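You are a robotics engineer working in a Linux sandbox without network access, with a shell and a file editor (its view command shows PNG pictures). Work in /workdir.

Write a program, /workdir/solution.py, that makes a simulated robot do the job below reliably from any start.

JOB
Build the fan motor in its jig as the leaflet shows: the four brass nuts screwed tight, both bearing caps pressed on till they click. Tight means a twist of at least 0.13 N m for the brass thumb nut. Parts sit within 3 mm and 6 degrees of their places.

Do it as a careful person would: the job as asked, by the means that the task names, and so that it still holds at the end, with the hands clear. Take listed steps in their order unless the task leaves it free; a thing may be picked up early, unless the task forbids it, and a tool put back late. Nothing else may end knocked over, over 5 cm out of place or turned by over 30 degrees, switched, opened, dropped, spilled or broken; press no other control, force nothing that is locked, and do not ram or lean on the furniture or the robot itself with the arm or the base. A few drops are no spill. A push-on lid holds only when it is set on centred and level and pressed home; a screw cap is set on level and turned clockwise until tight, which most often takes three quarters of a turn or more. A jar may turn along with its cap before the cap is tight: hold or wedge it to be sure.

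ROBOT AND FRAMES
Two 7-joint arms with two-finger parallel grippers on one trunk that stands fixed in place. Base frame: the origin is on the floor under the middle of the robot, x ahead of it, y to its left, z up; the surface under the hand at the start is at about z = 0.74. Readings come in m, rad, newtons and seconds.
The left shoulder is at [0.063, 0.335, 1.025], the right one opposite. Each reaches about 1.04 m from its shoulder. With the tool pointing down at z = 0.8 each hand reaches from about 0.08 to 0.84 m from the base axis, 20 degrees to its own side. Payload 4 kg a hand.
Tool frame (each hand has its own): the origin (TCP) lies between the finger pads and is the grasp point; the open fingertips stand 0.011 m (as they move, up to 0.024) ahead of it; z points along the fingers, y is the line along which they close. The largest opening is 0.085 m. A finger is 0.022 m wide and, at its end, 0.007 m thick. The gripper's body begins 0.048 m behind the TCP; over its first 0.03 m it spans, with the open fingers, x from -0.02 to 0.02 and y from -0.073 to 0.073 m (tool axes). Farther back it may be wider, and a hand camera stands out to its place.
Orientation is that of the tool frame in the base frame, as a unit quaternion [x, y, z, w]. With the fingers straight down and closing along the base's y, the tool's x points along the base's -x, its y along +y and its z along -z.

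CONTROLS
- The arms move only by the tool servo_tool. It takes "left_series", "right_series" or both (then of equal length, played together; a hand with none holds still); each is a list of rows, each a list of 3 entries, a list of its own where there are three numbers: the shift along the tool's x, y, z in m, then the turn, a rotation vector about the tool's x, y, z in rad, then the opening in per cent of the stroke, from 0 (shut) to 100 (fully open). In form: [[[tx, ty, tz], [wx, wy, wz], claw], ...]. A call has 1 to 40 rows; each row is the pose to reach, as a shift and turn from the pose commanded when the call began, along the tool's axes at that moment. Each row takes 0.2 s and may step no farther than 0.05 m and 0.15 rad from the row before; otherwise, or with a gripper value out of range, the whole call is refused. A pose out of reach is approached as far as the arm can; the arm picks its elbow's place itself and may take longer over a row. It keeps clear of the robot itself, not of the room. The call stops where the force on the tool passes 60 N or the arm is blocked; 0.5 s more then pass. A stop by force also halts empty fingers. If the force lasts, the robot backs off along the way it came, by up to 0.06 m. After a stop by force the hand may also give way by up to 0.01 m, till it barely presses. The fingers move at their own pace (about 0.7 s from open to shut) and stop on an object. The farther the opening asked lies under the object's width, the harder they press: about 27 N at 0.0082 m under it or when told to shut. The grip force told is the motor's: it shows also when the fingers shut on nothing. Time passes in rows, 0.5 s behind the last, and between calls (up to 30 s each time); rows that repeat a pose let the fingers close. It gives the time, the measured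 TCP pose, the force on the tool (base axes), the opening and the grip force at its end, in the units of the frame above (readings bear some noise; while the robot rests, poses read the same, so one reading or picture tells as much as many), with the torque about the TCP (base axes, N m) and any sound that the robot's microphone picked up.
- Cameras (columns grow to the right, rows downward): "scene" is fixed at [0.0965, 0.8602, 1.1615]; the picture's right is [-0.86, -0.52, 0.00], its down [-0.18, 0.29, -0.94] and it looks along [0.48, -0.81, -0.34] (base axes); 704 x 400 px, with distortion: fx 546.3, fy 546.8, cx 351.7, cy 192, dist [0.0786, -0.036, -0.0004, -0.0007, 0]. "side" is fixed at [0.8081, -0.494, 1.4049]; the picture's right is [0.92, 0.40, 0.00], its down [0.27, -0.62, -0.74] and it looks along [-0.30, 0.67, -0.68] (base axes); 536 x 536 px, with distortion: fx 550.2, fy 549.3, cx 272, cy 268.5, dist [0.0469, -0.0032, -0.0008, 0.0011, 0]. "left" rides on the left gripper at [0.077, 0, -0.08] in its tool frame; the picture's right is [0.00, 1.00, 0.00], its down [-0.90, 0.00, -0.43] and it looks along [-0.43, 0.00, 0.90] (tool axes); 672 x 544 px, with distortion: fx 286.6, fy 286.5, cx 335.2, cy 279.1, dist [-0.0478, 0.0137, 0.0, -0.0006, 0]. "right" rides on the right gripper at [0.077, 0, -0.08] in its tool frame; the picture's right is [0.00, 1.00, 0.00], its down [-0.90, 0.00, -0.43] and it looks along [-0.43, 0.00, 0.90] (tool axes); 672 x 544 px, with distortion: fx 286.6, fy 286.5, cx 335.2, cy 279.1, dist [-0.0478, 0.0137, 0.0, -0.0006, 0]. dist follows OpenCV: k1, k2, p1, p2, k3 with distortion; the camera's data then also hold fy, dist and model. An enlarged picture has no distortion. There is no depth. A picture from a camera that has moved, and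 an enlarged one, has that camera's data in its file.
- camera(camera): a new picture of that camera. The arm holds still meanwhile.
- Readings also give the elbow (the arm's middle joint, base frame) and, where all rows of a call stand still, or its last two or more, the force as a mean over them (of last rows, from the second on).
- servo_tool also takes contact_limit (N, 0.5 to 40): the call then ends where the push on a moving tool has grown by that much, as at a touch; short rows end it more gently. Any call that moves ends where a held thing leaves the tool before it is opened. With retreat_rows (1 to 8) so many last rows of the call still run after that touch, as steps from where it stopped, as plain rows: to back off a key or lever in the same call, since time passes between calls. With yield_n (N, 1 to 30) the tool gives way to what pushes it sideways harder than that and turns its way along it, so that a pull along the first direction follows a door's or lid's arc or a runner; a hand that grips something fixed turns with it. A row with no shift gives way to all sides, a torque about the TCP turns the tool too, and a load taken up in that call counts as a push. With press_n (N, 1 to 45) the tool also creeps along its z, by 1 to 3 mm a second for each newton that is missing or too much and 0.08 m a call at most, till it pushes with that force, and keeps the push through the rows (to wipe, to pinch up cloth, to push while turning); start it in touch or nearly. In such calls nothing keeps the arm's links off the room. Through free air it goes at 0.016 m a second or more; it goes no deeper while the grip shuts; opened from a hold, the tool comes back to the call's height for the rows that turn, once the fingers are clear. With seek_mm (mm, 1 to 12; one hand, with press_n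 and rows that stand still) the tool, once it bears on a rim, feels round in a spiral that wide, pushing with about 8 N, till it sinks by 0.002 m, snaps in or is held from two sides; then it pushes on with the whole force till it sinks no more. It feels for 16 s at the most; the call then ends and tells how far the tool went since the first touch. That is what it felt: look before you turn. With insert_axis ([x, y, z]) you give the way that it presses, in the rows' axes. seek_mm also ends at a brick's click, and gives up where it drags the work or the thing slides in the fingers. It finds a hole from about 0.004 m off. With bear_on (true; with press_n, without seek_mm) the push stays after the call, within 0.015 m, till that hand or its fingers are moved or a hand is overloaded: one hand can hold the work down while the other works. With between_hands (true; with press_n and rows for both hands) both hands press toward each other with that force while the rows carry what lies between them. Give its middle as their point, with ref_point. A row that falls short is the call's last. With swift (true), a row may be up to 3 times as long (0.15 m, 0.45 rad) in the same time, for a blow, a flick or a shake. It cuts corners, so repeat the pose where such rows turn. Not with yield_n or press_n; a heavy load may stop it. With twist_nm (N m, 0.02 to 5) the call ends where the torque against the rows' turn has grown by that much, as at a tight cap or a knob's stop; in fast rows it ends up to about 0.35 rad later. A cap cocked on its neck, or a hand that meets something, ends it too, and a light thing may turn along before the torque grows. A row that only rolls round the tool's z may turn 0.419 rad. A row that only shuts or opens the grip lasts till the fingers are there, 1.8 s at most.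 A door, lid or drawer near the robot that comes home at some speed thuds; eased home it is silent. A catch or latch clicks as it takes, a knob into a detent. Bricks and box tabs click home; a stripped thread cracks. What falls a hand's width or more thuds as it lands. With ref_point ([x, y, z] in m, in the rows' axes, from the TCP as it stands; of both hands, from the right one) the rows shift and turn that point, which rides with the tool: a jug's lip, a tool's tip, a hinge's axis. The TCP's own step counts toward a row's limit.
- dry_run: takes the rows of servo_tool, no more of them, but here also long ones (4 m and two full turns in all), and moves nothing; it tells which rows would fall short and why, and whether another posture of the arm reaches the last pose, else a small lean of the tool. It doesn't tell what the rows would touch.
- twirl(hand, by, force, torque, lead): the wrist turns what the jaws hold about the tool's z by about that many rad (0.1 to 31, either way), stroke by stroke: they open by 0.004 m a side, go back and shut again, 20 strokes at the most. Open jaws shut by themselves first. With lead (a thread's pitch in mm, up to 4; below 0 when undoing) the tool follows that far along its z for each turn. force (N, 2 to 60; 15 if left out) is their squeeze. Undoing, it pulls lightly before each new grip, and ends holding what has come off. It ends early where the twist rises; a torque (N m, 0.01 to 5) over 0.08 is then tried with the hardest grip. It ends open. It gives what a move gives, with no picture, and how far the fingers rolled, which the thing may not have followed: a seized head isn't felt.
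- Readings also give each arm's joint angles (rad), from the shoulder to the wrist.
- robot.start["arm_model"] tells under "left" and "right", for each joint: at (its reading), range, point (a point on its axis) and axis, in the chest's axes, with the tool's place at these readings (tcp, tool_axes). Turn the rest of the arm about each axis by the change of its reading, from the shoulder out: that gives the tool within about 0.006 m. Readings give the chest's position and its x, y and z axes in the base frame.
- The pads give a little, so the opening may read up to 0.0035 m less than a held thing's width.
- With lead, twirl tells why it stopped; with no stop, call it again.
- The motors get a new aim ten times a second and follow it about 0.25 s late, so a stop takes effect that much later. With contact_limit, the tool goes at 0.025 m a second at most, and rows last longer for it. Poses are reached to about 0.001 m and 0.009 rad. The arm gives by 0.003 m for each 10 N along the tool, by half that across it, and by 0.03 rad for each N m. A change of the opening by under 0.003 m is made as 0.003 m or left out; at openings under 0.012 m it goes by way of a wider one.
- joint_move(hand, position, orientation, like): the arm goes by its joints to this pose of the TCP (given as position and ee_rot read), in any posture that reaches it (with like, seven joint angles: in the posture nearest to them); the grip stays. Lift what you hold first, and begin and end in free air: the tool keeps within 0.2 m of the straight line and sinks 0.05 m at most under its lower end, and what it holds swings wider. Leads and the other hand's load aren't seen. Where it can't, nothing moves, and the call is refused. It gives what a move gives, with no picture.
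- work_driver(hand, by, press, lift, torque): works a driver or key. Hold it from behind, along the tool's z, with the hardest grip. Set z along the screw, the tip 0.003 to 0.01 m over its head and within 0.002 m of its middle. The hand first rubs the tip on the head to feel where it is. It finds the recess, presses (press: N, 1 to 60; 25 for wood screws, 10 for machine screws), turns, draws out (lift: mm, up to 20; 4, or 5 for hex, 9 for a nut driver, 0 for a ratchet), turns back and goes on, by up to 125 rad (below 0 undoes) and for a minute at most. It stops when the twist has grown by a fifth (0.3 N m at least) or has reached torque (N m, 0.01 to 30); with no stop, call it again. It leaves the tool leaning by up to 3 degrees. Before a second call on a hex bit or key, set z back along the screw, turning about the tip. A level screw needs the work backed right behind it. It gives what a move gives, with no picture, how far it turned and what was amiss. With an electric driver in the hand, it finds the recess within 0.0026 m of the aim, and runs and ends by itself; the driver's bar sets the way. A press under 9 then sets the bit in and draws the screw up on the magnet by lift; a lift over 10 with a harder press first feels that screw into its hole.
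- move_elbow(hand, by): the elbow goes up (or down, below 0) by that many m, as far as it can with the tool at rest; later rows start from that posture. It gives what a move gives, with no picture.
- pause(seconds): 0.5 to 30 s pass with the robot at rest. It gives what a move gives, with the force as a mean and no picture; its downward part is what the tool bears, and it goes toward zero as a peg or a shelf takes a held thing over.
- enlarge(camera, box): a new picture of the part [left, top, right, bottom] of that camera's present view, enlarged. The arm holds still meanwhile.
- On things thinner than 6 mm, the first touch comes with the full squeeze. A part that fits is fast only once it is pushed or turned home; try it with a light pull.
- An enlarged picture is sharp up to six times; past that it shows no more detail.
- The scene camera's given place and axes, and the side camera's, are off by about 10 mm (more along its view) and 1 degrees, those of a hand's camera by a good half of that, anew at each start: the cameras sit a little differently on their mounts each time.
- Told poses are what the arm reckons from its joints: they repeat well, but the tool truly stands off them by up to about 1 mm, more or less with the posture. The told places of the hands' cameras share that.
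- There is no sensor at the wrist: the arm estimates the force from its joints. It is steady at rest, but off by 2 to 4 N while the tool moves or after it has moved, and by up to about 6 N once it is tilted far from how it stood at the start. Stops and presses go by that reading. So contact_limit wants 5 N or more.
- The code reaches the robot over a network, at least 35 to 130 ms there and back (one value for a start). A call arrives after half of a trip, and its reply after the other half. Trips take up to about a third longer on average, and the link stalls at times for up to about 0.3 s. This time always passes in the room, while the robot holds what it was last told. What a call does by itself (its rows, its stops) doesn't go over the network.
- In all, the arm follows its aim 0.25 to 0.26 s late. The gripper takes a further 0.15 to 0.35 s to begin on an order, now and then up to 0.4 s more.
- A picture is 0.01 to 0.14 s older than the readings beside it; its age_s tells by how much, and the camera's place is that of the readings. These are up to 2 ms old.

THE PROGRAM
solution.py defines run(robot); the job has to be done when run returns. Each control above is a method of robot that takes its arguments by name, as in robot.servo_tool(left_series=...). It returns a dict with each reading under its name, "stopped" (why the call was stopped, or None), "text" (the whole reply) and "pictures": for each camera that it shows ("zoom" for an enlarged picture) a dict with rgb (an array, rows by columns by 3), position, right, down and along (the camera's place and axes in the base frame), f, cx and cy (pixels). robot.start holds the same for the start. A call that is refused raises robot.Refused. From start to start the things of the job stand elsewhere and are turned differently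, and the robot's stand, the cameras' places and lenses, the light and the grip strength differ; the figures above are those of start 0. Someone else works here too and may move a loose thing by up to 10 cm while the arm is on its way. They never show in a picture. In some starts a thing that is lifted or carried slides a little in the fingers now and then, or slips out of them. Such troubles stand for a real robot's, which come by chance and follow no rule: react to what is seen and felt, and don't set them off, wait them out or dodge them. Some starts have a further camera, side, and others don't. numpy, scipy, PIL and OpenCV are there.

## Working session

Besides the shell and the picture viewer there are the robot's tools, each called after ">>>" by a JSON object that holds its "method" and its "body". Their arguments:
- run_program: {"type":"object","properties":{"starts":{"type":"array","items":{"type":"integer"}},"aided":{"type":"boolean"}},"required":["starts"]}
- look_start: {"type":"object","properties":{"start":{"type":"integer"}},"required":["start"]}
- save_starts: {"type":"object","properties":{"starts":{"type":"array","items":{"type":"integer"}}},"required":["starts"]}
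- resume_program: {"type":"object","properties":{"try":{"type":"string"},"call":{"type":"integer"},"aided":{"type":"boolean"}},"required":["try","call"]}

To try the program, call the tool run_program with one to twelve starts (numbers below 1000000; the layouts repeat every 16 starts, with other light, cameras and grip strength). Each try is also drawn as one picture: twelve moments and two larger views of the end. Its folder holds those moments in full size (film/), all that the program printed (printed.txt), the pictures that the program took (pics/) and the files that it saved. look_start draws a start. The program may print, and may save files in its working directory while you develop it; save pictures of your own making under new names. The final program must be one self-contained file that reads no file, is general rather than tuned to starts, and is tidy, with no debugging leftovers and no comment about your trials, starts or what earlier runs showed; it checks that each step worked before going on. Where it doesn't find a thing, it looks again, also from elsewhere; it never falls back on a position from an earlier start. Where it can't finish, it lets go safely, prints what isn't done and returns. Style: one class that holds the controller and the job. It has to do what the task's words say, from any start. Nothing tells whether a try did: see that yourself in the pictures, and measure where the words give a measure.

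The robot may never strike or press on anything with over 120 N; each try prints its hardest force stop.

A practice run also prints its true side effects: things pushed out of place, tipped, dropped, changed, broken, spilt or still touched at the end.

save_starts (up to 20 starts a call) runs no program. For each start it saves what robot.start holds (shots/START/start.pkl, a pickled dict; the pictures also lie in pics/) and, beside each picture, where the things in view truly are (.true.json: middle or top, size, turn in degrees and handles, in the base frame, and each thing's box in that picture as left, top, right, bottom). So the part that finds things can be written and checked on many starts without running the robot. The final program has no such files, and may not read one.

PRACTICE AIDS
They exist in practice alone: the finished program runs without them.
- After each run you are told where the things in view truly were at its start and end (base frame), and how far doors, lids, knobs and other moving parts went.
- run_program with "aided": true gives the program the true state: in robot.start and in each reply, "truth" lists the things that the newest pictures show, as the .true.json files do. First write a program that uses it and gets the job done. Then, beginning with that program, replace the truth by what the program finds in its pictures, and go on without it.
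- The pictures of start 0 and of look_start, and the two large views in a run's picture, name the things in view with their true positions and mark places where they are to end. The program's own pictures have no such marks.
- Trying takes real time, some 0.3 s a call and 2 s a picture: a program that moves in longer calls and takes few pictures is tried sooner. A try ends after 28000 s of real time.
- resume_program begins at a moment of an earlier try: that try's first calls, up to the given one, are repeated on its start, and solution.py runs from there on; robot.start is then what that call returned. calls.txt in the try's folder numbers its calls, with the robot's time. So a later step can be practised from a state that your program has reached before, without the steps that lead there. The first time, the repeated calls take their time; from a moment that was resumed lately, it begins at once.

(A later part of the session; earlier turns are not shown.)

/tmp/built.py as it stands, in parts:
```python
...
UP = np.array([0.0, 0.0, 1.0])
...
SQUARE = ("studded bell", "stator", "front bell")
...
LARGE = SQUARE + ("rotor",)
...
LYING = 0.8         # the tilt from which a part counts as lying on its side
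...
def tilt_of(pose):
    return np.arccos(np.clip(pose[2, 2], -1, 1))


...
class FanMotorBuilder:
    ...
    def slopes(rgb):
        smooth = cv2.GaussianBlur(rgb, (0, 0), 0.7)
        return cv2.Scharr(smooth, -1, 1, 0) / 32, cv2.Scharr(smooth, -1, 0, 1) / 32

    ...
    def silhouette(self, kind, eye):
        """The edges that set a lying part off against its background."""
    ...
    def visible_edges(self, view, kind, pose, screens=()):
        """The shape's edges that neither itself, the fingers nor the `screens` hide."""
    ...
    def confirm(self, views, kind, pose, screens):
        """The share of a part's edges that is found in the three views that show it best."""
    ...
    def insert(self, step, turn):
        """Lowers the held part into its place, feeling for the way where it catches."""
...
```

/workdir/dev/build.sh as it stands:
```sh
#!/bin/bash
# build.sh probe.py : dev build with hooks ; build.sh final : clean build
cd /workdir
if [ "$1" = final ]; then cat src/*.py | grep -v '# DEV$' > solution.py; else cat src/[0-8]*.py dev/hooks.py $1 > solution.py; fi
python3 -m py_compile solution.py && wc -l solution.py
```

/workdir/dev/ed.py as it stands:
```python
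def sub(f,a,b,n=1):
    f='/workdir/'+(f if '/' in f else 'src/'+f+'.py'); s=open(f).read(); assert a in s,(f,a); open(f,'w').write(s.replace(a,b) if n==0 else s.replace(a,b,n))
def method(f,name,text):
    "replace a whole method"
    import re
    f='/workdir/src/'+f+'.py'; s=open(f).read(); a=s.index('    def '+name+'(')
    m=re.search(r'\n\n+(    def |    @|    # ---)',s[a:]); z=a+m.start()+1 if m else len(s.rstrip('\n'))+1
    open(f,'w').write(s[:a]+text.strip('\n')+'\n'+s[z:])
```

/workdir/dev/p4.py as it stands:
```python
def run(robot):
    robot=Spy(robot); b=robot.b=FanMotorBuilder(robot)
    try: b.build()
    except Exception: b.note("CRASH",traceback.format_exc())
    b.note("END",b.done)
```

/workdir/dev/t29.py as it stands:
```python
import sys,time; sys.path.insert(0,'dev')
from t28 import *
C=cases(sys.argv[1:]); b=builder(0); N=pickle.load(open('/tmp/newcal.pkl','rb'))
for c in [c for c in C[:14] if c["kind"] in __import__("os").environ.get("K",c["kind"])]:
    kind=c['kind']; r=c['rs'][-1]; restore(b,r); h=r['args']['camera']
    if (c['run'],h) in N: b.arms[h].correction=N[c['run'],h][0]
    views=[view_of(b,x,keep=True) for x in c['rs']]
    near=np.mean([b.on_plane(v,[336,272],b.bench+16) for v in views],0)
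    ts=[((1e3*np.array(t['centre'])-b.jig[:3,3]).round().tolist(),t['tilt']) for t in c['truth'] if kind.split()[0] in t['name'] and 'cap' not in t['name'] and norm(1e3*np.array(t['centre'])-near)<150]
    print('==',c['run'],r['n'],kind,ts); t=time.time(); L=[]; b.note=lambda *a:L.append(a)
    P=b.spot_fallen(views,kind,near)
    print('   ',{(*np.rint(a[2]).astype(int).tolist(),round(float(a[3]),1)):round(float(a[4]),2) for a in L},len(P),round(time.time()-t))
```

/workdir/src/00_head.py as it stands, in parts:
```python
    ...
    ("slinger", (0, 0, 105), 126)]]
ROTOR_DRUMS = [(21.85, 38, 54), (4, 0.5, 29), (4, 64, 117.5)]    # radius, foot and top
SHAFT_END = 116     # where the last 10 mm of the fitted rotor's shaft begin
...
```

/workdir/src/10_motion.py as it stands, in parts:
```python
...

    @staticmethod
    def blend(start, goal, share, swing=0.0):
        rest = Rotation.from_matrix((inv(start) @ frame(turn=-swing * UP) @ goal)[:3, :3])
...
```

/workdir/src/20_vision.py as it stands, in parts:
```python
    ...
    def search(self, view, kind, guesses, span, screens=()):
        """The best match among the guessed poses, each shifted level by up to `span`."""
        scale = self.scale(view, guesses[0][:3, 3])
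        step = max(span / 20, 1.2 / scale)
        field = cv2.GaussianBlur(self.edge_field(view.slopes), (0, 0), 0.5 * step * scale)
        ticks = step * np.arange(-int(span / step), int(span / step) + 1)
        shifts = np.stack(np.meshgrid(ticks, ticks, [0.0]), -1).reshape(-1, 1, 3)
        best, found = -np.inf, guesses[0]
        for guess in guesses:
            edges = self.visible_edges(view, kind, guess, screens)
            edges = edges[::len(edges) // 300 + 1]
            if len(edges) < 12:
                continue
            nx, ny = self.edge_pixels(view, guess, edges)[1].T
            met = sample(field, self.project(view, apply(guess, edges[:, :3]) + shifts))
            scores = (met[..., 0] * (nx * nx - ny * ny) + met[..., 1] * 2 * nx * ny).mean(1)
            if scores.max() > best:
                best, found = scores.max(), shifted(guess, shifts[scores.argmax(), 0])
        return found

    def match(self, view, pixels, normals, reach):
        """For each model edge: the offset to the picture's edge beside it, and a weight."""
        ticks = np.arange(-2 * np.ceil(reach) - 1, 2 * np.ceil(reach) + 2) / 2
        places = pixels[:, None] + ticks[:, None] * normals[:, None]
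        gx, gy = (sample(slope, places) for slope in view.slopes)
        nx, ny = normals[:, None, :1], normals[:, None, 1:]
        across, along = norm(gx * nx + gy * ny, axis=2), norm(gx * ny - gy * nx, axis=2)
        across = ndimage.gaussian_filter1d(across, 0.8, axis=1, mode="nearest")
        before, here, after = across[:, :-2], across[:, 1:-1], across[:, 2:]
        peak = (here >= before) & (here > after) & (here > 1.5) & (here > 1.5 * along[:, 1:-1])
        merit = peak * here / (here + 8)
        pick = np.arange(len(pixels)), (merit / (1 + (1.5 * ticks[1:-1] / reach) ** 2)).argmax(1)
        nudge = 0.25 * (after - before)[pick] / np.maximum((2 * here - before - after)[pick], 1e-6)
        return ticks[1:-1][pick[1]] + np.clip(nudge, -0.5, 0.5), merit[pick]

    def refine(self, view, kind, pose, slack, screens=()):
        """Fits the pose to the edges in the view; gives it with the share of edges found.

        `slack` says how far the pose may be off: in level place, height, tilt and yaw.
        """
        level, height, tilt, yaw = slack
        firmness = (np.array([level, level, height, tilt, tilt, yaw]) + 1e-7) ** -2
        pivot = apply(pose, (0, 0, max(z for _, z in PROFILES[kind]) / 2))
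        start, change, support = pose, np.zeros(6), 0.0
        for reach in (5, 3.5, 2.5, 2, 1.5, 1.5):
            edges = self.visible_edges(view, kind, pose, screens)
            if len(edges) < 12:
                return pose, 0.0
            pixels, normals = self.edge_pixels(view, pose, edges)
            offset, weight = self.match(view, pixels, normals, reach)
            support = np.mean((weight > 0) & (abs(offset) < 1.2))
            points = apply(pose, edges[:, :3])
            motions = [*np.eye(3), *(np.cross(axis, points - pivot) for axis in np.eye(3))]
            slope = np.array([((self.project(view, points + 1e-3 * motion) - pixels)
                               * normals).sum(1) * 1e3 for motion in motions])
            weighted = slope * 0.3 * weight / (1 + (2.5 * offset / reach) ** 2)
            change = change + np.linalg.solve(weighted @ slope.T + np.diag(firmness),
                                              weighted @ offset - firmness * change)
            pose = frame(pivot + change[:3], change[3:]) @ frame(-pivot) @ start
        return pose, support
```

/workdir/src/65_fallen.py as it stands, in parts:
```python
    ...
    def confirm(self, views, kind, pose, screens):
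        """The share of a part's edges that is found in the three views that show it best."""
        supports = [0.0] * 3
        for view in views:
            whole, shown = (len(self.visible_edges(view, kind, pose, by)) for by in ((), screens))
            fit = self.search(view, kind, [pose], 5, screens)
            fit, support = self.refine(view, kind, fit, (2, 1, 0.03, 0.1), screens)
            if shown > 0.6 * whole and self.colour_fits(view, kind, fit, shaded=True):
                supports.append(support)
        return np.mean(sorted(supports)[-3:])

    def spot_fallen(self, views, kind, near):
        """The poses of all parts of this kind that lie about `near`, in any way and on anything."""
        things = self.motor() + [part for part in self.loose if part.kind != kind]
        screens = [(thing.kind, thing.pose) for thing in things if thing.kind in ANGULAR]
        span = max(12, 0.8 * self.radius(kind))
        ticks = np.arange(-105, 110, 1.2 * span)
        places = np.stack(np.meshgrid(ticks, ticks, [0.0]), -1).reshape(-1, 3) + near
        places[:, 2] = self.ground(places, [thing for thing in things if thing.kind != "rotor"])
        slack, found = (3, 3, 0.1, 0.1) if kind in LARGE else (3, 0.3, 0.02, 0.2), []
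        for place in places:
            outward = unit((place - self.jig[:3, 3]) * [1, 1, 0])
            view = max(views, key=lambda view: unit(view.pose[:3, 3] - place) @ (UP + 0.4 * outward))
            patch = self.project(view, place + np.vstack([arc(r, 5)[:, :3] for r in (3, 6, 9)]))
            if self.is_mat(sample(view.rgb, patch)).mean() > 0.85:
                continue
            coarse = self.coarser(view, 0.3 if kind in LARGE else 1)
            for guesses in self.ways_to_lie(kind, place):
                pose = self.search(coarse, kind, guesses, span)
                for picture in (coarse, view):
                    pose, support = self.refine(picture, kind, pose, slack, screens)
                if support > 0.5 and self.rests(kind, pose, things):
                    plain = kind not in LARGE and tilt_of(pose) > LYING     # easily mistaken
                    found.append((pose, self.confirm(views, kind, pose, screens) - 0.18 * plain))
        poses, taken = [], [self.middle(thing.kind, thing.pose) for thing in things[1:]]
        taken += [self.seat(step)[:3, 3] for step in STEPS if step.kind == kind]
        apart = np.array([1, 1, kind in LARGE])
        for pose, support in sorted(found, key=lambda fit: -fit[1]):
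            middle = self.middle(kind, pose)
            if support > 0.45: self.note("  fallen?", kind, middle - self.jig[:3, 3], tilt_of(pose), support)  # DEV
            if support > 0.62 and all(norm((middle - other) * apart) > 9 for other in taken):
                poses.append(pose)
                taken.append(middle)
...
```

```bash
cd /workdir; cat dev/t28.py | head -30; python3 - <<'E'
import sys; sys.path.insert(0,'dev')
from ed import *
sub('00_head','ROTOR_DRUMS = [(21.85, 38, 54), (4, 0.5, 29), (4, 64, 117.5)]','ROTOR_DRUMS = [(21.85, 37, 55), (3.3, 0.5, 29), (3.3, 64, 117.5)]')
sub('20_vision','''    @staticmethod
    def edge_field(slopes):''','''    def slopes_for(self, view, kind, pose):
        """A lying rotor is sought by its colour alone, free of shadows and highlights."""
        if kind != "rotor" or tilt_of(pose) < LYING:
            return view.slopes
        rgb = cv2.GaussianBlur(view.rgb, (0, 0), 0.7) + 5
        return self.slopes(600 * rgb / rgb.mean(2, keepdims=True))

    @staticmethod
    def edge_field(slopes):''')
sub('20_vision','''        field = cv2.GaussianBlur(self.edge_field(view.slopes), (0, 0), 0.5 * step * scale)
''','''        field = self.edge_field(self.slopes_for(view, kind, guesses[0]))
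        field = cv2.GaussianBlur(field, (0, 0), 0.5 * step * scale)
''')
sub('20_vision','''    def match(self, view, pixels, normals, reach):''','''    @staticmethod
    def match(slopes, pixels, normals, reach):''')
sub('20_vision','for slope in view.slopes)\n        nx','for slope in slopes)\n        nx')
sub('20_vision','self.match(view, pixels, normals, reach)','self.match(slopes, pixels, normals, reach)')
sub('20_vision','''        start, change, support = pose, np.zeros(6), 0.0
''','''        start, change, slopes = pose, np.zeros(6), self.slopes_for(view, kind, pose)
''')
sub('65_fallen','''            whole, shown = (len(self.visible_edges(view, kind, pose, by)) for by in ((), screens))
''','''            whole, shown = (len(self.visible_edges(view, kind, pose, by)) for by in ((), screens))
            if tilt_of(pose) > LYING:
                whole = len(self.silhouette(kind, UP))
''')
sub('65_fallen','''        slack, found = (3, 3, 0.1, 0.1) if kind in LARGE else (3, 0.3, 0.02, 0.2), []''','''        slack, found = (3, 3, 0.1, 0.1) if kind in SQUARE else (3, 0.3, 0.015, 0.2), []''')
sub('65_fallen','0.3 if kind in LARGE else 1','0.4 if kind in LARGE else 1')
E
grep -n "self.match\|\.match(" src/*.py dev/off.py; dev/build.sh dev/p4.py; K=rotor python3 dev/t29.py runs/026_*
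```

```text
import sys,time; sys.path.insert(0,'dev')
from off import *
import itertools
def cases(runs):
    out=[]
    for run in runs:
        R=records(run); rs=[r for r in R if r['name']=='enlarge' and 'find_fallen' in r['stack']]
        for i in range(0,len(rs)-5,6):
            g=rs[i:i+6]; tr={}
            for r in g:
                for t in r['reply'].get('truth',[]): tr[t['name'],tuple(np.round(t['centre'],2))]=t
            out.append(dict(run=run,rs=g,truth=list(tr.values()),kind=g[0]['state']['last_kind']))
    return out
if __name__=='__main__':
    C=cases(sorted(glob.glob('runs/026_*'))); b=builder(0); ims=[]; labels=[]
    for c in C:
        ts=[t for t in c['truth'] if c['kind'].split()[0] in t['name'] and 45<t['tilt']<135]
        print(c['run'],c['rs'][-1]['n'],c['kind'],ts)
        if not ts: continue
        for r in c['rs']:
            v=view_of(b,r); p=1e3*np.array(ts[0]['centre']); h=int(b.scale(v,p)*(150 if c['kind']=='rotor' else 40))
            ims.append(cv2.resize(cv2.getRectSubPix(v.rgb.astype('u1'),(h,h),tuple(map(float,b.project(v,p)))),(150,150),interpolation=cv2.INTER_CUBIC)); labels.append('%d %.1f'%(r['n'],b.scale(v,p)))
    sheet(ims,12,labels=labels)
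src/20_vision.py:228:            offset, weight = self.match(slopes, pixels, normals, reach)
dev/off.py:38:        px,n=b.edge_pixels(v,pose,e); o,w=b.match(v,px,n,1.5); allp.append(px)
1684 solution.py
== runs/026_start26 263 rotor [([25.0, 297.0, 21.0], 90)]
    {(13, 298, 22, 1.6): 0.76} 1 78
== runs/026_start39 204 rotor [([-30.0, 326.0, 20.0], 106)]
    {(-40, 318, 21, 1.8): 0.66} 1 30
```

```bash
cd /workdir; python3 - <<'E'
import sys; sys.path.insert(0,'dev')
from ed import *
sub('65_fallen','''                    plain = kind not in LARGE and tilt_of(pose) > LYING     # easily mistaken
                    found.append((pose, self.confirm(views, kind, pose, screens) - 0.18 * plain))
''','''                    # A small silhouette is easily mistaken; the rotor's never shows in full.
                    doubt = (tilt_of(pose) > LYING) * (-0.05 if kind == "rotor" else 0.18)
                    found.append((pose, self.confirm(views, kind, pose, screens) - doubt))
''')
E
sed -i 's/b.match(v,px,n,1.5)/b.match(v.slopes,px,n,1.5)/' dev/off.py; dev/build.sh dev/p4.py; cat dev/t16.py | head -30; timeout 500 python3 dev/t16.py 2>&1 | tail -5; cat dev/lg.sh
```

```text
1685 solution.py
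# offline smoke test of the planner with the new API
from off import *
import time
for s in (20,22,27):
    R=records(f'runs/016_start{s}'); b=builder(s)
    r=[r for r in R if r['state']['loose']][0]; restore(b,r); b.held=None
    for step in STEPS:
        t=time.time(); rise=max(step.entry, 90 if step.kind == "rotor" else 60) - step.place[2] + 20
        p=min((b.plan(x,b.seat(step),rise) for x in b.stock(step.kind)),key=lambda p:p.cost)
        print(f"{step.kind[:6]} {p.cost:.1f}/{getattr(p,'lean',0)}/{time.time()-t:.1f}s",end='; ')
        b.loose=[x for x in b.loose if x is not p.part]; b.done+=1
    print()
    restore(b,r); spot=b.free_spot('rotor')[:3,3]
    for k in ('rotor','slinger'):
        for g in b.ways_to_lie(k,spot)[1][::37 if k=='rotor' else 4]:
            p=b.plan_lying(Record(kind=k,pose=g)); print(k,p.hand,p.lean,p.after,round(p.cost,1),round(p.room,1),end='; ')
    print()
rotor right 0 0 8.1 10.4; rotor left 0.47079632679489625 -1.1 3.5 36.1; slinger right -0.6 0.65 2.0 13.6; slinger left -0.6 0.65 2.3 20.5; slinger left -0.6 0.65 2.0 17.7; 
studde 0.1/0/0.0s; bearin 0.0/0/0.1s; felt r 1.2/0/0.1s; blue c 2.5/0/0.1s; stator 3.6/0.1/0.0s; rotor 1.0/0.05/0.1s; spacer 2.2/0/0.0s; thrust 0.0/0/0.0s; front  11.8/0.36/0.1s; nut 0.1/0/0.2s; nut 0.0/0/0.1s; nut 0.0/0/0.1s; nut 2.5/0.1/0.0s; bearin 0.1/0/0.0s; felt r 0.2/0/0.0s; black  6.3/0.28/0.1s; slinge 0.1/0/0.0s; 
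rotor left 0.47079632679489625 -1.1 4.9 6.5; rotor left 0.7707963267948963 -0.8 2.6 50.0; slinger right -0.6 0.65 2.0 7.2; slinger right -0.6 0.65 2.0 13.2; slinger right -0.6 0.65 2.3 27.1; 
studde 0.1/0/0.0s; bearin 0.0/0/0.1s; felt r 1.2/0/0.1s; blue c 2.5/0/0.1s; stator 1.6/0/0.0s; rotor 0.0/0/0.0s; spacer 2.2/0/0.1s; thrust 0.0/0/0.0s; front  7.5/0.1/0.0s; nut 0.0/0/0.1s; nut 0.1/0/0.1s; nut 0.6/0/0.1s; nut 1.0/0.05/0.0s; bearin 0.1/0/0.0s; felt r 0.0/0/0.0s; black  0.7/0/0.0s; slinge 0.1/0/0.0s; 
rotor left 0 0 8.1 8.6; rotor left 0.47079632679489625 -1.1 3.5 13.8; slinger left -0.6 0.65 2.0 11.3; slinger right -0.6 0.65 2.0 12.4; slinger right -0.6 0.65 2.3 20.0; 
#!/bin/bash
# short log of a run
grep -v -e '  seen' -e STOCK -e '^  File' -e '^    [a-z~^]' /workdir/runs/$1/log.txt | sed -E "s/, 'stopped in row.*//; s/the force on the tool changed by as much.*/CONTACT/; s/; the commanded pose.*//; s/servo_tool \{'stopped': .stopped in//; s/the twist at the wrist rose to the torque asked for/TORQUE/; s/(\.[0-9][0-9])[0-9]{5,}/\1/g" | grep -v 'CONTACT$' | cut -c1-${2:-200}
```

>>> {"method": "run_program", "body": {"starts": [200,201,202,203,204,205,206,207,211,212,214,215]}}

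```text
start 200: the program ran to its end; ended at 1337 s after 567 calls; force stops 0; side effects: none; picture: runs/027_start200/film.png
truly, at the start (base frame, m): studded end bell middle [0.624, 0.043, 0.78], turned -116.0 degrees; front end bell middle [0.605, -0.181, 0.756], turned 105.0 degrees; sleeve bearing middle [0.378, 0.152, 0.748], turned 99.0 degrees; felt oil ring middle [0.5, 0.233, 0.744], turned 27.0 degrees; sleeve bearing middle [0.424, -0.071, 0.748], turned -98.0 degrees; felt oil ring middle [0.402, -0.148, 0.744], turned -69.0 degrees; wound stator middle [0.509, 0.153, 0.758], turned 11.0 degrees; motor rotor middle [0.61, -0.381, 0.799], turned -40.0 degrees; nylon spacer middle [0.403, 0.28, 0.745], turned 166.0 degrees; thrust ring middle [0.55, 0.251, 0.744], turned 100.0 degrees; oil slinger middle [0.447, 0.029, 0.744], turned -66.0 degrees; blue bearing cap middle [0.309, 0.073, 0.745], turned 128.0 degrees; black bearing cap middle [0.345, -0.116, 0.745], turned 52.0 degrees; brass thumb nut middle [0.632, -0.268, 0.745], turned -121.0 degrees; brass thumb nut middle [0.42, -0.303, 0.745], turned -91.0 degrees; brass thumb nut middle [0.393, -0.018, 0.745], turned 84.0 degrees
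truly, at the end (base frame, m): studded end bell middle [0.53, -0.07, 0.796], turned -92.0 degrees; front end bell middle [0.53, -0.069, 0.818], turned 178.0 degrees; sleeve bearing middle [0.53, -0.069, 0.768], turned 28.0 degrees; felt oil ring middle [0.53, -0.069, 0.839], turned 10.0 degrees; sleeve bearing middle [0.53, -0.069, 0.834], turned -104.0 degrees; felt oil ring middle [0.53, -0.07, 0.773], turned -107.0 degrees; wound stator middle [0.53, -0.069, 0.794], turned -2.0 degrees; motor rotor middle [0.53, -0.069, 0.807], turned -8.0 degrees; nylon spacer middle [0.53, -0.069, 0.809], turned 131.0 degrees; thrust ring middle [0.53, -0.069, 0.817], turned 63.0 degrees; oil slinger middle [0.53, -0.069, 0.849], turned -78.0 degrees; blue bearing cap middle [0.53, -0.07, 0.774], turned 72.0 degrees; black bearing cap middle [0.53, -0.069, 0.84], turned 47.0 degrees; brass thumb nut middle [0.56, -0.042, 0.831], turned -120.0 degrees; brass thumb nut middle [0.558, -0.1, 0.831], turned -130.0 degrees; brass thumb nut middle [0.5, -0.098, 0.831], turned 53.0 degrees
Trying again: the bearing is no longer where it was seen.
The fan motor is built.

start 201: the program ran to its end; ended at 1172 s after 518 calls; force stops 0; side effects: none; picture: runs/027_start201/film.png
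truly, at the start (base frame, m): studded end bell middle [0.732, 0.271, 0.78], turned 80.0 degrees; front end bell middle [0.597, 0.102, 0.756], turned -95.0 degrees; sleeve bearing middle [0.623, 0.267, 0.748], turned -29.0 degrees; felt oil ring middle [0.463, -0.018, 0.744], turned -146.0 degrees; sleeve bearing middle [0.497, -0.108, 0.748], turned -151.0 degrees; felt oil ring middle [0.721, 0.052, 0.744], turned 30.0 degrees; wound stator middle [0.482, 0.074, 0.758], turned -117.0 degrees; motor rotor middle [0.511, -0.288, 0.799], turned 44.0 degrees; nylon spacer middle [0.425, 0.174, 0.745], turned 126.0 degrees; thrust ring middle [0.381, -0.052, 0.744], turned 40.0 degrees; oil slinger middle [0.393, 0.264, 0.744], turned -34.0 degrees; blue bearing cap middle [0.491, 0.272, 0.745], turned -106.0 degrees; black bearing cap middle [0.642, -0.103, 0.745], turned 33.0 degrees; brass thumb nut middle [0.426, -0.072, 0.745], turned -171.0 degrees; brass thumb nut middle [0.711, -0.159, 0.745], turned 145.0 degrees; brass thumb nut middle [0.612, -0.161, 0.745], turned 89.0 degrees
truly, at the end (base frame, m): studded end bell middle [0.58, -0.02, 0.796], turned 88.0 degrees; front end bell middle [0.58, -0.019, 0.818], turned 178.0 degrees; sleeve bearing middle [0.58, -0.02, 0.834], turned -60.0 degrees; felt oil ring middle [0.58, -0.02, 0.773], turned 178.0 degrees; sleeve bearing middle [0.58, -0.02, 0.768], turned -122.0 degrees; felt oil ring middle [0.58, -0.019, 0.839], turned 9.0 degrees; wound stator middle [0.58, -0.02, 0.794], turned -92.0 degrees; motor rotor middle [0.58, -0.02, 0.807], turned 75.0 degrees; nylon spacer middle [0.58, -0.02, 0.809], turned 102.0 degrees; thrust ring middle [0.58, -0.02, 0.817], turned 49.0 degrees; oil slinger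 middle [0.58, -0.019, 0.849], turned -56.0 degrees; blue bearing cap middle [0.58, -0.02, 0.774], turned -99.0 degrees; black bearing cap middle [0.58, -0.019, 0.84], turned 121.0 degrees; brass thumb nut middle [0.61, 0.008, 0.831], turned 171.0 degrees; brass thumb nut middle [0.608, -0.05, 0.831], turned 102.0 degrees; brass thumb nut middle [0.55, -0.048, 0.831], turned 86.0 degrees
The fan motor is built.

start 202: the program ran to its end; ended at 1218 s after 515 calls; force stops 0; side effects: none; picture: runs/027_start202/film.png
truly, at the start (base frame, m): studded end bell middle [0.628, 0.123, 0.78], turned 99.0 degrees; front end bell middle [0.607, -0.174, 0.756], turned -63.0 degrees; sleeve bearing middle [0.405, -0.059, 0.748], turned -81.0 degrees; felt oil ring middle [0.364, 0.027, 0.744], turned -40.0 degrees; sleeve bearing middle [0.431, -0.103, 0.748], turned 53.0 degrees; felt oil ring middle [0.339, -0.202, 0.744], turned 118.0 degrees; wound stator middle [0.371, 0.216, 0.758], turned -91.0 degrees; motor rotor middle [0.612, -0.027, 0.799], turned -57.0 degrees; nylon spacer middle [0.521, 0.095, 0.745], turned -168.0 degrees; thrust ring middle [0.418, 0.043, 0.744], turned 117.0 degrees; oil slinger middle [0.503, 0.145, 0.744], turned 171.0 degrees; blue bearing cap middle [0.641, 0.261, 0.745], turned 155.0 degrees; black bearing cap middle [0.402, -0.201, 0.745], turned 110.0 degrees; brass thumb nut middle [0.331, -0.05, 0.745], turned -143.0 degrees; brass thumb nut middle [0.333, -0.114, 0.745], turned 132.0 degrees; brass thumb nut middle [0.352, -0.297, 0.745], turned 180.0 degrees
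truly, at the end (base frame, m): studded end bell middle [0.53, -0.02, 0.796], turned 88.0 degrees; front end bell middle [0.53, -0.019, 0.818], turned -92.0 degrees; sleeve bearing middle [0.531, -0.02, 0.834], turned -92.0 degrees; felt oil ring middle [0.53, -0.02, 0.839], turned -26.0 degrees; sleeve bearing middle [0.53, -0.02, 0.768], turned 28.0 degrees; felt oil ring middle [0.531, -0.02, 0.773], turned 95.0 degrees; wound stator middle [0.53, -0.02, 0.794], turned -92.0 degrees; motor rotor middle [0.53, -0.02, 0.807], turned -58.0 degrees; nylon spacer middle [0.53, -0.02, 0.809], turned 168.0 degrees; thrust ring middle [0.53, -0.02, 0.817], turned 105.0 degrees; oil slinger middle [0.53, -0.02, 0.849], turned 160.0 degrees; blue bearing cap middle [0.53, -0.02, 0.774], turned 164.0 degrees; black bearing cap middle [0.53, -0.019, 0.84], turned 130.0 degrees; brass thumb nut middle [0.5, -0.048, 0.831], turned -171.0 degrees; brass thumb nut middle [0.56, 0.008, 0.831], turned 115.0 degrees; brass thumb nut middle [0.502, 0.01, 0.831], turned -166.0 degrees
The fan motor is built.

start 203: the program ran to its end; ended at 1417 s after 583 calls; force stops 0; side effects: none; picture: runs/027_start203/film.png
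truly, at the start (base frame, m): studded end bell middle [0.559, 0.228, 0.78], turned -166.0 degrees; front end bell middle [0.641, -0.25, 0.756], turned -176.0 degrees; sleeve bearing middle [0.385, -0.002, 0.748], turned 96.0 degrees; felt oil ring middle [0.664, -0.058, 0.744], turned 26.0 degrees; sleeve bearing middle [0.446, 0.274, 0.748], turned 74.0 degrees; felt oil ring middle [0.664, 0.163, 0.744], turned 180.0 degrees; wound stator middle [0.616, 0.336, 0.758], turned 167.0 degrees; motor rotor middle [0.405, -0.172, 0.799], turned 75.0 degrees; nylon spacer middle [0.459, 0.082, 0.745], turned 139.0 degrees; thrust ring middle [0.436, 0.221, 0.744], turned 116.0 degrees; oil slinger middle [0.481, 0.195, 0.744], turned 18.0 degrees; blue bearing cap middle [0.515, 0.372, 0.745], turned 105.0 degrees; black bearing cap middle [0.441, 0.138, 0.745], turned -88.0 degrees; brass thumb nut middle [0.559, -0.154, 0.745], turned -5.0 degrees; brass thumb nut middle [0.731, 0.079, 0.745], turned -8.0 degrees; brass thumb nut middle [0.512, -0.193, 0.745], turned -37.0 degrees
truly, at the end (base frame, m): studded end bell middle [0.58, 0.08, 0.796], turned 178.0 degrees; front end bell middle [0.581, 0.08, 0.818], turned -92.0 degrees; sleeve bearing middle [0.581, 0.08, 0.768], turned 118.0 degrees; felt oil ring middle [0.58, 0.08, 0.773], turned 58.0 degrees; sleeve bearing middle [0.581, 0.08, 0.834], turned 98.0 degrees; felt oil ring middle [0.581, 0.08, 0.839], turned 155.0 degrees; wound stator middle [0.58, 0.08, 0.794], turned 178.0 degrees; motor rotor middle [0.581, 0.08, 0.807], turned 106.0 degrees; nylon spacer middle [0.581, 0.08, 0.809], turned 158.0 degrees; thrust ring middle [0.581, 0.08, 0.817], turned 90.0 degrees; oil slinger middle [0.581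, 0.08, 0.849], turned 15.0 degrees; blue bearing cap middle [0.58, 0.08, 0.774], turned 134.0 degrees; black bearing cap middle [0.581, 0.08, 0.84], turned -91.0 degrees; brass thumb nut middle [0.55, 0.052, 0.831], turned -44.0 degrees; brass thumb nut middle [0.552, 0.11, 0.831], turned -33.0 degrees; brass thumb nut middle [0.61, 0.108, 0.831], turned -33.0 degrees
Trying again: the nut slid in the fingers as it was lifted.
The fan motor is built.

start 204: the program ran to its end; ended at 1272 s after 574 calls; force stops 0; side effects: none; picture: runs/027_start204/film.png
truly, at the start (base frame, m): studded end bell middle [0.548, 0.051, 0.78], turned -82.0 degrees; front end bell middle [0.565, -0.343, 0.756], turned 109.0 degrees; sleeve bearing middle [0.611, -0.209, 0.748], turned -164.0 degrees; felt oil ring middle [0.72, 0.1, 0.744], turned 169.0 degrees; sleeve bearing middle [0.689, -0.138, 0.748], turned -28.0 degrees; felt oil ring middle [0.421, 0.109, 0.744], turned 21.0 degrees; wound stator middle [0.551, 0.223, 0.758], turned -156.0 degrees; motor rotor middle [0.434, -0.059, 0.799], turned 2.0 degrees; nylon spacer middle [0.396, 0.017, 0.745], turned 50.0 degrees; thrust ring middle [0.49, 0.14, 0.744], turned 152.0 degrees; oil slinger middle [0.622, 0.045, 0.744], turned -41.0 degrees; blue bearing cap middle [0.49, -0.102, 0.745], turned -173.0 degrees; black bearing cap middle [0.433, -0.229, 0.745], turned 76.0 degrees; brass thumb nut middle [0.481, -0.155, 0.745], turned -94.0 degrees; brass thumb nut middle [0.383, -0.244, 0.745], turned 77.0 degrees; brass thumb nut middle [0.716, -0.204, 0.745], turned 103.0 degrees
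truly, at the end (base frame, m): studded end bell middle [0.58, -0.07, 0.796], turned -2.0 degrees; front end bell middle [0.58, -0.07, 0.818], turned 88.0 degrees; sleeve bearing middle [0.58, -0.07, 0.768], turned -169.0 degrees; felt oil ring middle [0.58, -0.07, 0.773], turned 103.0 degrees; sleeve bearing middle [0.58, -0.07, 0.834], turned -21.0 degrees; felt oil ring middle [0.58, -0.07, 0.839], turned 9.0 degrees; wound stator middle [0.58, -0.07, 0.794], turned 178.0 degrees; motor rotor middle [0.58, -0.07, 0.807], turned 12.0 degrees; nylon spacer middle [0.58, -0.07, 0.809], turned 49.0 degrees; thrust ring middle [0.58, -0.07, 0.817], turned 139.0 degrees; oil slinger middle [0.58, -0.07, 0.849], turned -50.0 degrees; blue bearing cap middle [0.58, -0.07, 0.774], turned -167.0 degrees; black bearing cap middle [0.58, -0.07, 0.84], turned 97.0 degrees; brass thumb nut middle [0.55, -0.098, 0.831], turned -120.0 degrees; brass thumb nut middle [0.552, -0.04, 0.831], turned 64.0 degrees; brass thumb nut middle [0.61, -0.042, 0.831], turned 32.0 degrees
Trying again: the stator slipped out of the fingers.
Trying again: the felt ring is no longer where it was seen.
The fan motor is built.

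start 205: the program ran to its end; ended at 1215 s after 542 calls; force stops 0; side effects: none; picture: runs/027_start205/film.png
truly, at the start (base frame, m): studded end bell middle [0.624, 0.049, 0.78], turned 158.0 degrees; front end bell middle [0.718, -0.335, 0.756], turned 81.0 degrees; sleeve bearing middle [0.655, -0.176, 0.748], turned -150.0 degrees; felt oil ring middle [0.485, -0.082, 0.744], turned 23.0 degrees; sleeve bearing middle [0.382, -0.362, 0.748], turned 161.0 degrees; felt oil ring middle [0.496, -0.414, 0.744], turned -71.0 degrees; wound stator middle [0.484, 0.084, 0.758], turned 66.0 degrees; motor rotor middle [0.491, -0.154, 0.799], turned 75.0 degrees; nylon spacer middle [0.577, 0.148, 0.745], turned -166.0 degrees; thrust ring middle [0.702, -0.175, 0.744], turned -52.0 degrees; oil slinger middle [0.643, 0.143, 0.744], turned -75.0 degrees; blue bearing cap middle [0.389, 0.068, 0.745], turned -149.0 degrees; black bearing cap middle [0.41, -0.316, 0.745], turned -116.0 degrees; brass thumb nut middle [0.424, -0.129, 0.745], turned 73.0 degrees; brass thumb nut middle [0.655, -0.434, 0.745], turned -5.0 degrees; brass thumb nut middle [0.38, -0.166, 0.745], turned -7.0 degrees
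truly, at the end (base frame, m): studded end bell middle [0.58, -0.12, 0.796], turned 88.0 degrees; front end bell middle [0.58, -0.119, 0.818], turned 88.0 degrees; sleeve bearing middle [0.58, -0.12, 0.834], turned -127.0 degrees; felt oil ring middle [0.58, -0.12, 0.773], turned -29.0 degrees; sleeve bearing middle [0.58, -0.12, 0.768], turned 178.0 degrees; felt oil ring middle [0.58, -0.12, 0.839], turned -39.0 degrees; wound stator middle [0.58, -0.12, 0.794], turned -2.0 degrees; motor rotor middle [0.58, -0.12, 0.807], turned 75.0 degrees; nylon spacer middle [0.58, -0.12, 0.809], turned 159.0 degrees; thrust ring middle [0.58, -0.12, 0.818], turned -66.0 degrees; oil slinger middle [0.58, -0.12, 0.849], turned -86.0 degrees; blue bearing cap middle [0.58, -0.12, 0.774], turned -96.0 degrees; black bearing cap middle [0.58, -0.119, 0.84], turned -94.0 degrees; brass thumb nut middle [0.61, -0.092, 0.831], turned 34.0 degrees; brass thumb nut middle [0.608, -0.15, 0.831], turned -121.0 degrees; brass thumb nut middle [0.55, -0.148, 0.831], turned -36.0 degrees
Trying again: the blue cap is no longer where it was seen.
The fan motor is built.

start 206: the program ran to its end; ended at 1236 s after 515 calls; force stops 0; side effects: none; picture: runs/027_start206/film.png
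truly, at the start (base frame, m): studded end bell middle [0.751, 0.11, 0.78], turned -56.0 degrees; front end bell middle [0.736, -0.2, 0.756], turned 168.0 degrees; sleeve bearing middle [0.656, 0.298, 0.748], turned -126.0 degrees; felt oil ring middle [0.577, -0.041, 0.744], turned -4.0 degrees; sleeve bearing middle [0.662, -0.294, 0.748], turned 52.0 degrees; felt oil ring middle [0.732, -0.298, 0.744], turned 0.0 degrees; wound stator middle [0.61, 0.131, 0.758], turned 116.0 degrees; motor rotor middle [0.79, -0.292, 0.799], turned 164.0 degrees; nylon spacer middle [0.582, 0.014, 0.745], turned -140.0 degrees; thrust ring middle [0.77, 0.284, 0.744], turned 132.0 degrees; oil slinger middle [0.665, 0.228, 0.744], turned -61.0 degrees; blue bearing cap middle [0.525, 0.135, 0.745], turned 83.0 degrees; black bearing cap middle [0.542, -0.241, 0.745], turned 163.0 degrees; brass thumb nut middle [0.604, -0.111, 0.745], turned 80.0 degrees; brass thumb nut middle [0.623, -0.254, 0.745], turned -93.0 degrees; brass thumb nut middle [0.802, -0.067, 0.745], turned 140.0 degrees
truly, at the end (base frame, m): studded end bell middle [0.68, -0.02, 0.796], turned -2.0 degrees; front end bell middle [0.68, -0.019, 0.818], turned 178.0 degrees; sleeve bearing middle [0.68, -0.02, 0.834], turned -178.0 degrees; felt oil ring middle [0.68, -0.02, 0.773], turned -42.0 degrees; sleeve bearing middle [0.68, -0.02, 0.768], turned 56.0 degrees; felt oil ring middle [0.68, -0.019, 0.839], turned 28.0 degrees; wound stator middle [0.681, -0.019, 0.794], turned 88.0 degrees; motor rotor middle [0.68, -0.02, 0.807], turned -176.0 degrees; nylon spacer middle [0.68, -0.02, 0.809], turned -164.0 degrees; thrust ring middle [0.68, -0.02, 0.817], turned 96.0 degrees; oil slinger middle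 [0.68, -0.02, 0.849], turned -85.0 degrees; blue bearing cap middle [0.68, -0.02, 0.774], turned 40.0 degrees; black bearing cap middle [0.68, -0.019, 0.84], turned 172.0 degrees; brass thumb nut middle [0.65, -0.048, 0.831], turned 17.0 degrees; brass thumb nut middle [0.71, 0.008, 0.831], turned -133.0 degrees; brass thumb nut middle [0.652, 0.01, 0.831], turned 56.0 degrees
The fan motor is built.

start 207: the program ran to its end; ended at 1262 s after 531 calls; force stops 0; side effects: none; picture: runs/027_start207/film.png
truly, at the start (base frame, m): studded end bell middle [0.625, 0.102, 0.78], turned 179.0 degrees; front end bell middle [0.615, -0.179, 0.756], turned 18.0 degrees; sleeve bearing middle [0.308, -0.168, 0.748], turned 31.0 degrees; felt oil ring middle [0.372, 0.055, 0.744], turned -70.0 degrees; sleeve bearing middle [0.557, 0.02, 0.748], turned -53.0 degrees; felt oil ring middle [0.467, -0.151, 0.744], turned 116.0 degrees; wound stator middle [0.499, 0.113, 0.758], turned -17.0 degrees; motor rotor middle [0.366, -0.076, 0.799], turned 176.0 degrees; nylon spacer middle [0.48, 0.186, 0.745], turned 30.0 degrees; thrust ring middle [0.425, 0.193, 0.744], turned -54.0 degrees; oil slinger middle [0.49, 0.256, 0.744], turned -46.0 degrees; blue bearing cap middle [0.407, 0.112, 0.745], turned 12.0 degrees; black bearing cap middle [0.364, -0.171, 0.745], turned -125.0 degrees; brass thumb nut middle [0.42, -0.206, 0.745], turned 40.0 degrees; brass thumb nut middle [0.386, -0.256, 0.745], turned -50.0 degrees; brass thumb nut middle [0.458, -0.091, 0.745], turned -76.0 degrees
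truly, at the end (base frame, m): studded end bell middle [0.53, -0.07, 0.796], turned 178.0 degrees; front end bell middle [0.53, -0.069, 0.818], turned 88.0 degrees; sleeve bearing middle [0.53, -0.069, 0.834], turned 58.0 degrees; felt oil ring middle [0.53, -0.07, 0.773], turned -117.0 degrees; sleeve bearing middle [0.53, -0.07, 0.768], turned -122.0 degrees; felt oil ring middle [0.53, -0.069, 0.839], turned -171.0 degrees; wound stator middle [0.53, -0.07, 0.794], turned -92.0 degrees; motor rotor middle [0.53, -0.069, 0.807], turned -175.0 degrees; nylon spacer middle [0.53, -0.069, 0.809], turned 5.0 degrees; thrust ring middle [0.53, -0.069, 0.817], turned -79.0 degrees; oil slinger middle [0.53, -0.069, 0.849], turned -71.0 degrees; blue bearing cap middle [0.53, -0.07, 0.774], turned -47.0 degrees; black bearing cap middle [0.53, -0.069, 0.84], turned -110.0 degrees; brass thumb nut middle [0.5, -0.098, 0.831], turned 32.0 degrees; brass thumb nut middle [0.502, -0.04, 0.831], turned -52.0 degrees; brass thumb nut middle [0.558, -0.1, 0.831], turned 45.0 degrees
The fan motor is built.

start 211: the program ran to its end; ended at 3086 s after 974 calls; force stops 0; side effects: none; picture: runs/027_start211/film.png
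truly, at the start (base frame, m): studded end bell middle [0.734, 0.184, 0.78], turned 13.0 degrees; front end bell middle [0.715, -0.23, 0.756], turned 21.0 degrees; sleeve bearing middle [0.696, 0.281, 0.748], turned -141.0 degrees; felt oil ring middle [0.781, -0.001, 0.744], turned -108.0 degrees; sleeve bearing middle [0.631, 0.306, 0.748], turned 40.0 degrees; felt oil ring middle [0.488, -0.213, 0.744], turned -29.0 degrees; wound stator middle [0.605, 0.192, 0.758], turned 125.0 degrees; motor rotor middle [0.618, -0.267, 0.799], turned 161.0 degrees; nylon spacer middle [0.662, -0.054, 0.745], turned -107.0 degrees; thrust ring middle [0.457, 0.037, 0.744], turned 83.0 degrees; oil slinger middle [0.739, 0.389, 0.744], turned 154.0 degrees; blue bearing cap middle [0.591, 0.087, 0.745], turned 102.0 degrees; black bearing cap middle [0.568, -0.071, 0.745], turned 110.0 degrees; brass thumb nut middle [0.857, -0.221, 0.745], turned 31.0 degrees; brass thumb nut middle [0.556, -0.128, 0.745], turned -54.0 degrees; brass thumb nut middle [0.776, -0.06, 0.745], turned -87.0 degrees
truly, at the end (base frame, m): studded end bell middle [0.68, 0.03, 0.796], turned 0.0 degrees; front end bell middle [0.681, 0.03, 0.818], turned 1.0 degrees; sleeve bearing middle [0.696, 0.281, 0.748], turned -141.0 degrees; felt oil ring middle [0.781, -0.001, 0.744], turned -108.0 degrees; sleeve bearing middle [0.681, 0.03, 0.768], turned 31.0 degrees; felt oil ring middle [0.681, 0.03, 0.773], turned 27.0 degrees; wound stator middle [0.681, 0.03, 0.794], turned -180.0 degrees; motor rotor middle [0.681, 0.03, 0.807], turned -176.0 degrees; nylon spacer middle [0.681, 0.03, 0.809], turned -26.0 degrees; thrust ring middle [0.681, 0.03, 0.817], turned 94.0 degrees; oil slinger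 middle [0.739, 0.389, 0.744], turned 154.0 degrees; blue bearing cap middle [0.68, 0.03, 0.774], turned 126.0 degrees; black bearing cap middle [0.568, -0.071, 0.745], turned 110.0 degrees; brass thumb nut middle [0.709, 0.001, 0.831], turned -159.0 degrees; brass thumb nut middle [0.709, 0.059, 0.831], turned -15.0 degrees; brass thumb nut middle [0.651, 0.059, 0.831], turned -159.0 degrees
Trying again: the stator slipped out of the fingers.
Trying again: the nut slipped out of the fingers.
Trying again: the nut slipped out of the fingers.
Trying again: the nut did not come tight.
Trying again: the nut did not come tight.
Trying again: the nut did not come tight.
Trying again: the nut did not come tight.
Trying again: the nut did not come tight.
Stopped: the nut did not come tight. Not fitted: nut, bearing, felt ring, black cap, slinger

start 212: the program ran to its end; ended at 1230 s after 541 calls; force stops 0; side effects: none; picture: runs/027_start212/film.png
truly, at the start (base frame, m): studded end bell middle [0.699, 0.011, 0.78], turned 15.0 degrees; front end bell middle [0.64, -0.396, 0.756], turned 11.0 degrees; sleeve bearing middle [0.535, -0.13, 0.748], turned 113.0 degrees; felt oil ring middle [0.53, 0.005, 0.744], turned 51.0 degrees; sleeve bearing middle [0.704, 0.126, 0.748], turned 143.0 degrees; felt oil ring middle [0.666, -0.203, 0.744], turned 38.0 degrees; wound stator middle [0.481, 0.104, 0.758], turned -94.0 degrees; motor rotor middle [0.6, -0.16, 0.799], turned -93.0 degrees; nylon spacer middle [0.485, -0.103, 0.745], turned 144.0 degrees; thrust ring middle [0.619, 0.015, 0.744], turned -134.0 degrees; oil slinger middle [0.601, -0.059, 0.744], turned -75.0 degrees; blue bearing cap middle [0.719, 0.192, 0.745], turned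 79.0 degrees; black bearing cap middle [0.733, -0.215, 0.745], turned 29.0 degrees; brass thumb nut middle [0.721, -0.416, 0.745], turned -122.0 degrees; brass thumb nut middle [0.756, -0.144, 0.745], turned 0.0 degrees; brass thumb nut middle [0.772, -0.075, 0.745], turned -110.0 degrees
truly, at the end (base frame, m): studded end bell middle [0.68, -0.12, 0.796], turned -2.0 degrees; front end bell middle [0.681, -0.12, 0.818], turned 88.0 degrees; sleeve bearing middle [0.681, -0.12, 0.768], turned 90.0 degrees; felt oil ring middle [0.68, -0.12, 0.773], turned 13.0 degrees; sleeve bearing middle [0.681, -0.12, 0.834], turned 119.0 degrees; felt oil ring middle [0.681, -0.12, 0.839], turned 150.0 degrees; wound stator middle [0.681, -0.12, 0.794], turned -92.0 degrees; motor rotor middle [0.681, -0.12, 0.807], turned -95.0 degrees; nylon spacer middle [0.681, -0.12, 0.809], turned 119.0 degrees; thrust ring middle [0.681, -0.12, 0.817], turned -148.0 degrees; oil slinger middle [0.681, -0.12, 0.849], turned -45.0 degrees; blue bearing cap middle [0.68, -0.12, 0.774], turned 107.0 degrees; black bearing cap middle [0.681, -0.12, 0.84], turned 105.0 degrees; brass thumb nut middle [0.71, -0.092, 0.831], turned -115.0 degrees; brass thumb nut middle [0.652, -0.09, 0.831], turned -44.0 degrees; brass thumb nut middle [0.708, -0.15, 0.831], turned 162.0 degrees
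The fan motor is built.

start 214: the program ran to its end; ended at 1344 s after 571 calls; force stops 0; side effects: none; picture: runs/027_start214/film.png
truly, at the start (base frame, m): studded end bell middle [0.561, 0.169, 0.78], turned 11.0 degrees; front end bell middle [0.777, -0.052, 0.756], turned 50.0 degrees; sleeve bearing middle [0.589, -0.049, 0.748], turned -10.0 degrees; felt oil ring middle [0.706, 0.121, 0.744], turned 133.0 degrees; sleeve bearing middle [0.653, 0.152, 0.748], turned 83.0 degrees; felt oil ring middle [0.512, 0.052, 0.744], turned -82.0 degrees; wound stator middle [0.804, 0.314, 0.758], turned -90.0 degrees; motor rotor middle [0.582, 0.017, 0.799], turned -169.0 degrees; nylon spacer middle [0.515, 0.273, 0.745], turned 60.0 degrees; thrust ring middle [0.628, 0.269, 0.744], turned -17.0 degrees; oil slinger middle [0.719, 0.338, 0.744], turned 0.0 degrees; blue bearing cap middle [0.497, -0.18, 0.745], turned 19.0 degrees; black bearing cap middle [0.832, -0.207, 0.745], turned -100.0 degrees; brass thumb nut middle [0.532, -0.127, 0.745], turned -54.0 degrees; brass thumb nut middle [0.521, -0.025, 0.745], turned -6.0 degrees; brass thumb nut middle [0.701, -0.201, 0.745], turned -93.0 degrees
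truly, at the end (base frame, m): studded end bell middle [0.68, 0.03, 0.796], turned -2.0 degrees; front end bell middle [0.681, 0.031, 0.818], turned 88.0 degrees; sleeve bearing middle [0.68, 0.03, 0.834], turned -22.0 degrees; felt oil ring middle [0.681, 0.031, 0.839], turned 28.0 degrees; sleeve bearing middle [0.68, 0.03, 0.768], turned 64.0 degrees; felt oil ring middle [0.68, 0.03, 0.773], turned -55.0 degrees; wound stator middle [0.68, 0.03, 0.794], turned -92.0 degrees; motor rotor middle [0.68, 0.03, 0.807], turned -160.0 degrees; nylon spacer middle [0.68, 0.03, 0.809], turned 59.0 degrees; thrust ring middle [0.68, 0.03, 0.817], turned -31.0 degrees; oil slinger middle [0.68, 0.03, 0.849], turned -25.0 degrees; blue bearing cap middle [0.68, 0.03, 0.774], turned 63.0 degrees; black bearing cap middle [0.681, 0.031, 0.84], turned -79.0 degrees; brass thumb nut middle [0.65, 0.002, 0.831], turned -64.0 degrees; brass thumb nut middle [0.71, 0.058, 0.831], turned 12.0 degrees; brass thumb nut middle [0.652, 0.06, 0.831], turned -145.0 degrees
Trying again: the felt ring is not seen in its place.
The fan motor is built.

start 215: the program ran to its end; ended at 1215 s after 530 calls; force stops 0; side effects: none; picture: runs/027_start215/film.png
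truly, at the start (base frame, m): studded end bell middle [0.744, 0.1, 0.78], turned -103.0 degrees; front end bell middle [0.749, -0.363, 0.756], turned -156.0 degrees; sleeve bearing middle [0.76, -0.02, 0.748], turned 105.0 degrees; felt oil ring middle [0.674, -0.028, 0.744], turned -132.0 degrees; sleeve bearing middle [0.584, -0.151, 0.748], turned -28.0 degrees; felt oil ring middle [0.924, -0.354, 0.744], turned 160.0 degrees; wound stator middle [0.533, 0.025, 0.758], turned -159.0 degrees; motor rotor middle [0.509, -0.371, 0.799], turned -141.0 degrees; nylon spacer middle [0.817, 0.198, 0.745], turned -57.0 degrees; thrust ring middle [0.615, 0.059, 0.744], turned 26.0 degrees; oil slinger middle [0.674, 0.032, 0.744], turned 91.0 degrees; blue bearing cap middle [0.509, 0.191, 0.745], turned 65.0 degrees; black bearing cap middle [0.544, -0.224, 0.745], turned 93.0 degrees; brass thumb nut middle [0.608, -0.191, 0.745], turned 46.0 degrees; brass thumb nut middle [0.583, -0.104, 0.745], turned 143.0 degrees; brass thumb nut middle [0.715, -0.203, 0.745], turned 178.0 degrees
truly, at the end (base frame, m): studded end bell middle [0.68, -0.12, 0.796], turned -92.0 degrees; front end bell middle [0.68, -0.119, 0.818], turned 178.0 degrees; sleeve bearing middle [0.68, -0.119, 0.834], turned 102.0 degrees; felt oil ring middle [0.68, -0.12, 0.773], turned 148.0 degrees; sleeve bearing middle [0.681, -0.119, 0.768], turned -32.0 degrees; felt oil ring middle [0.681, -0.119, 0.839], turned 175.0 degrees; wound stator middle [0.68, -0.119, 0.794], turned 178.0 degrees; motor rotor middle [0.681, -0.119, 0.807], turned -120.0 degrees; nylon spacer middle [0.681, -0.119, 0.809], turned -47.0 degrees; thrust ring middle [0.681, -0.119, 0.817], turned 13.0 degrees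; oil slinger middle [0.68, -0.119, 0.849], turned 77.0 degrees; blue bearing cap middle [0.68, -0.12, 0.774], turned 17.0 degrees; black bearing cap middle [0.68, -0.119, 0.84], turned 87.0 degrees; brass thumb nut middle [0.652, -0.09, 0.831], turned -15.0 degrees; brass thumb nut middle [0.65, -0.148, 0.831], turned 120.0 degrees; brass thumb nut middle [0.708, -0.15, 0.831], turned -134.0 degrees
The fan motor is built.
```

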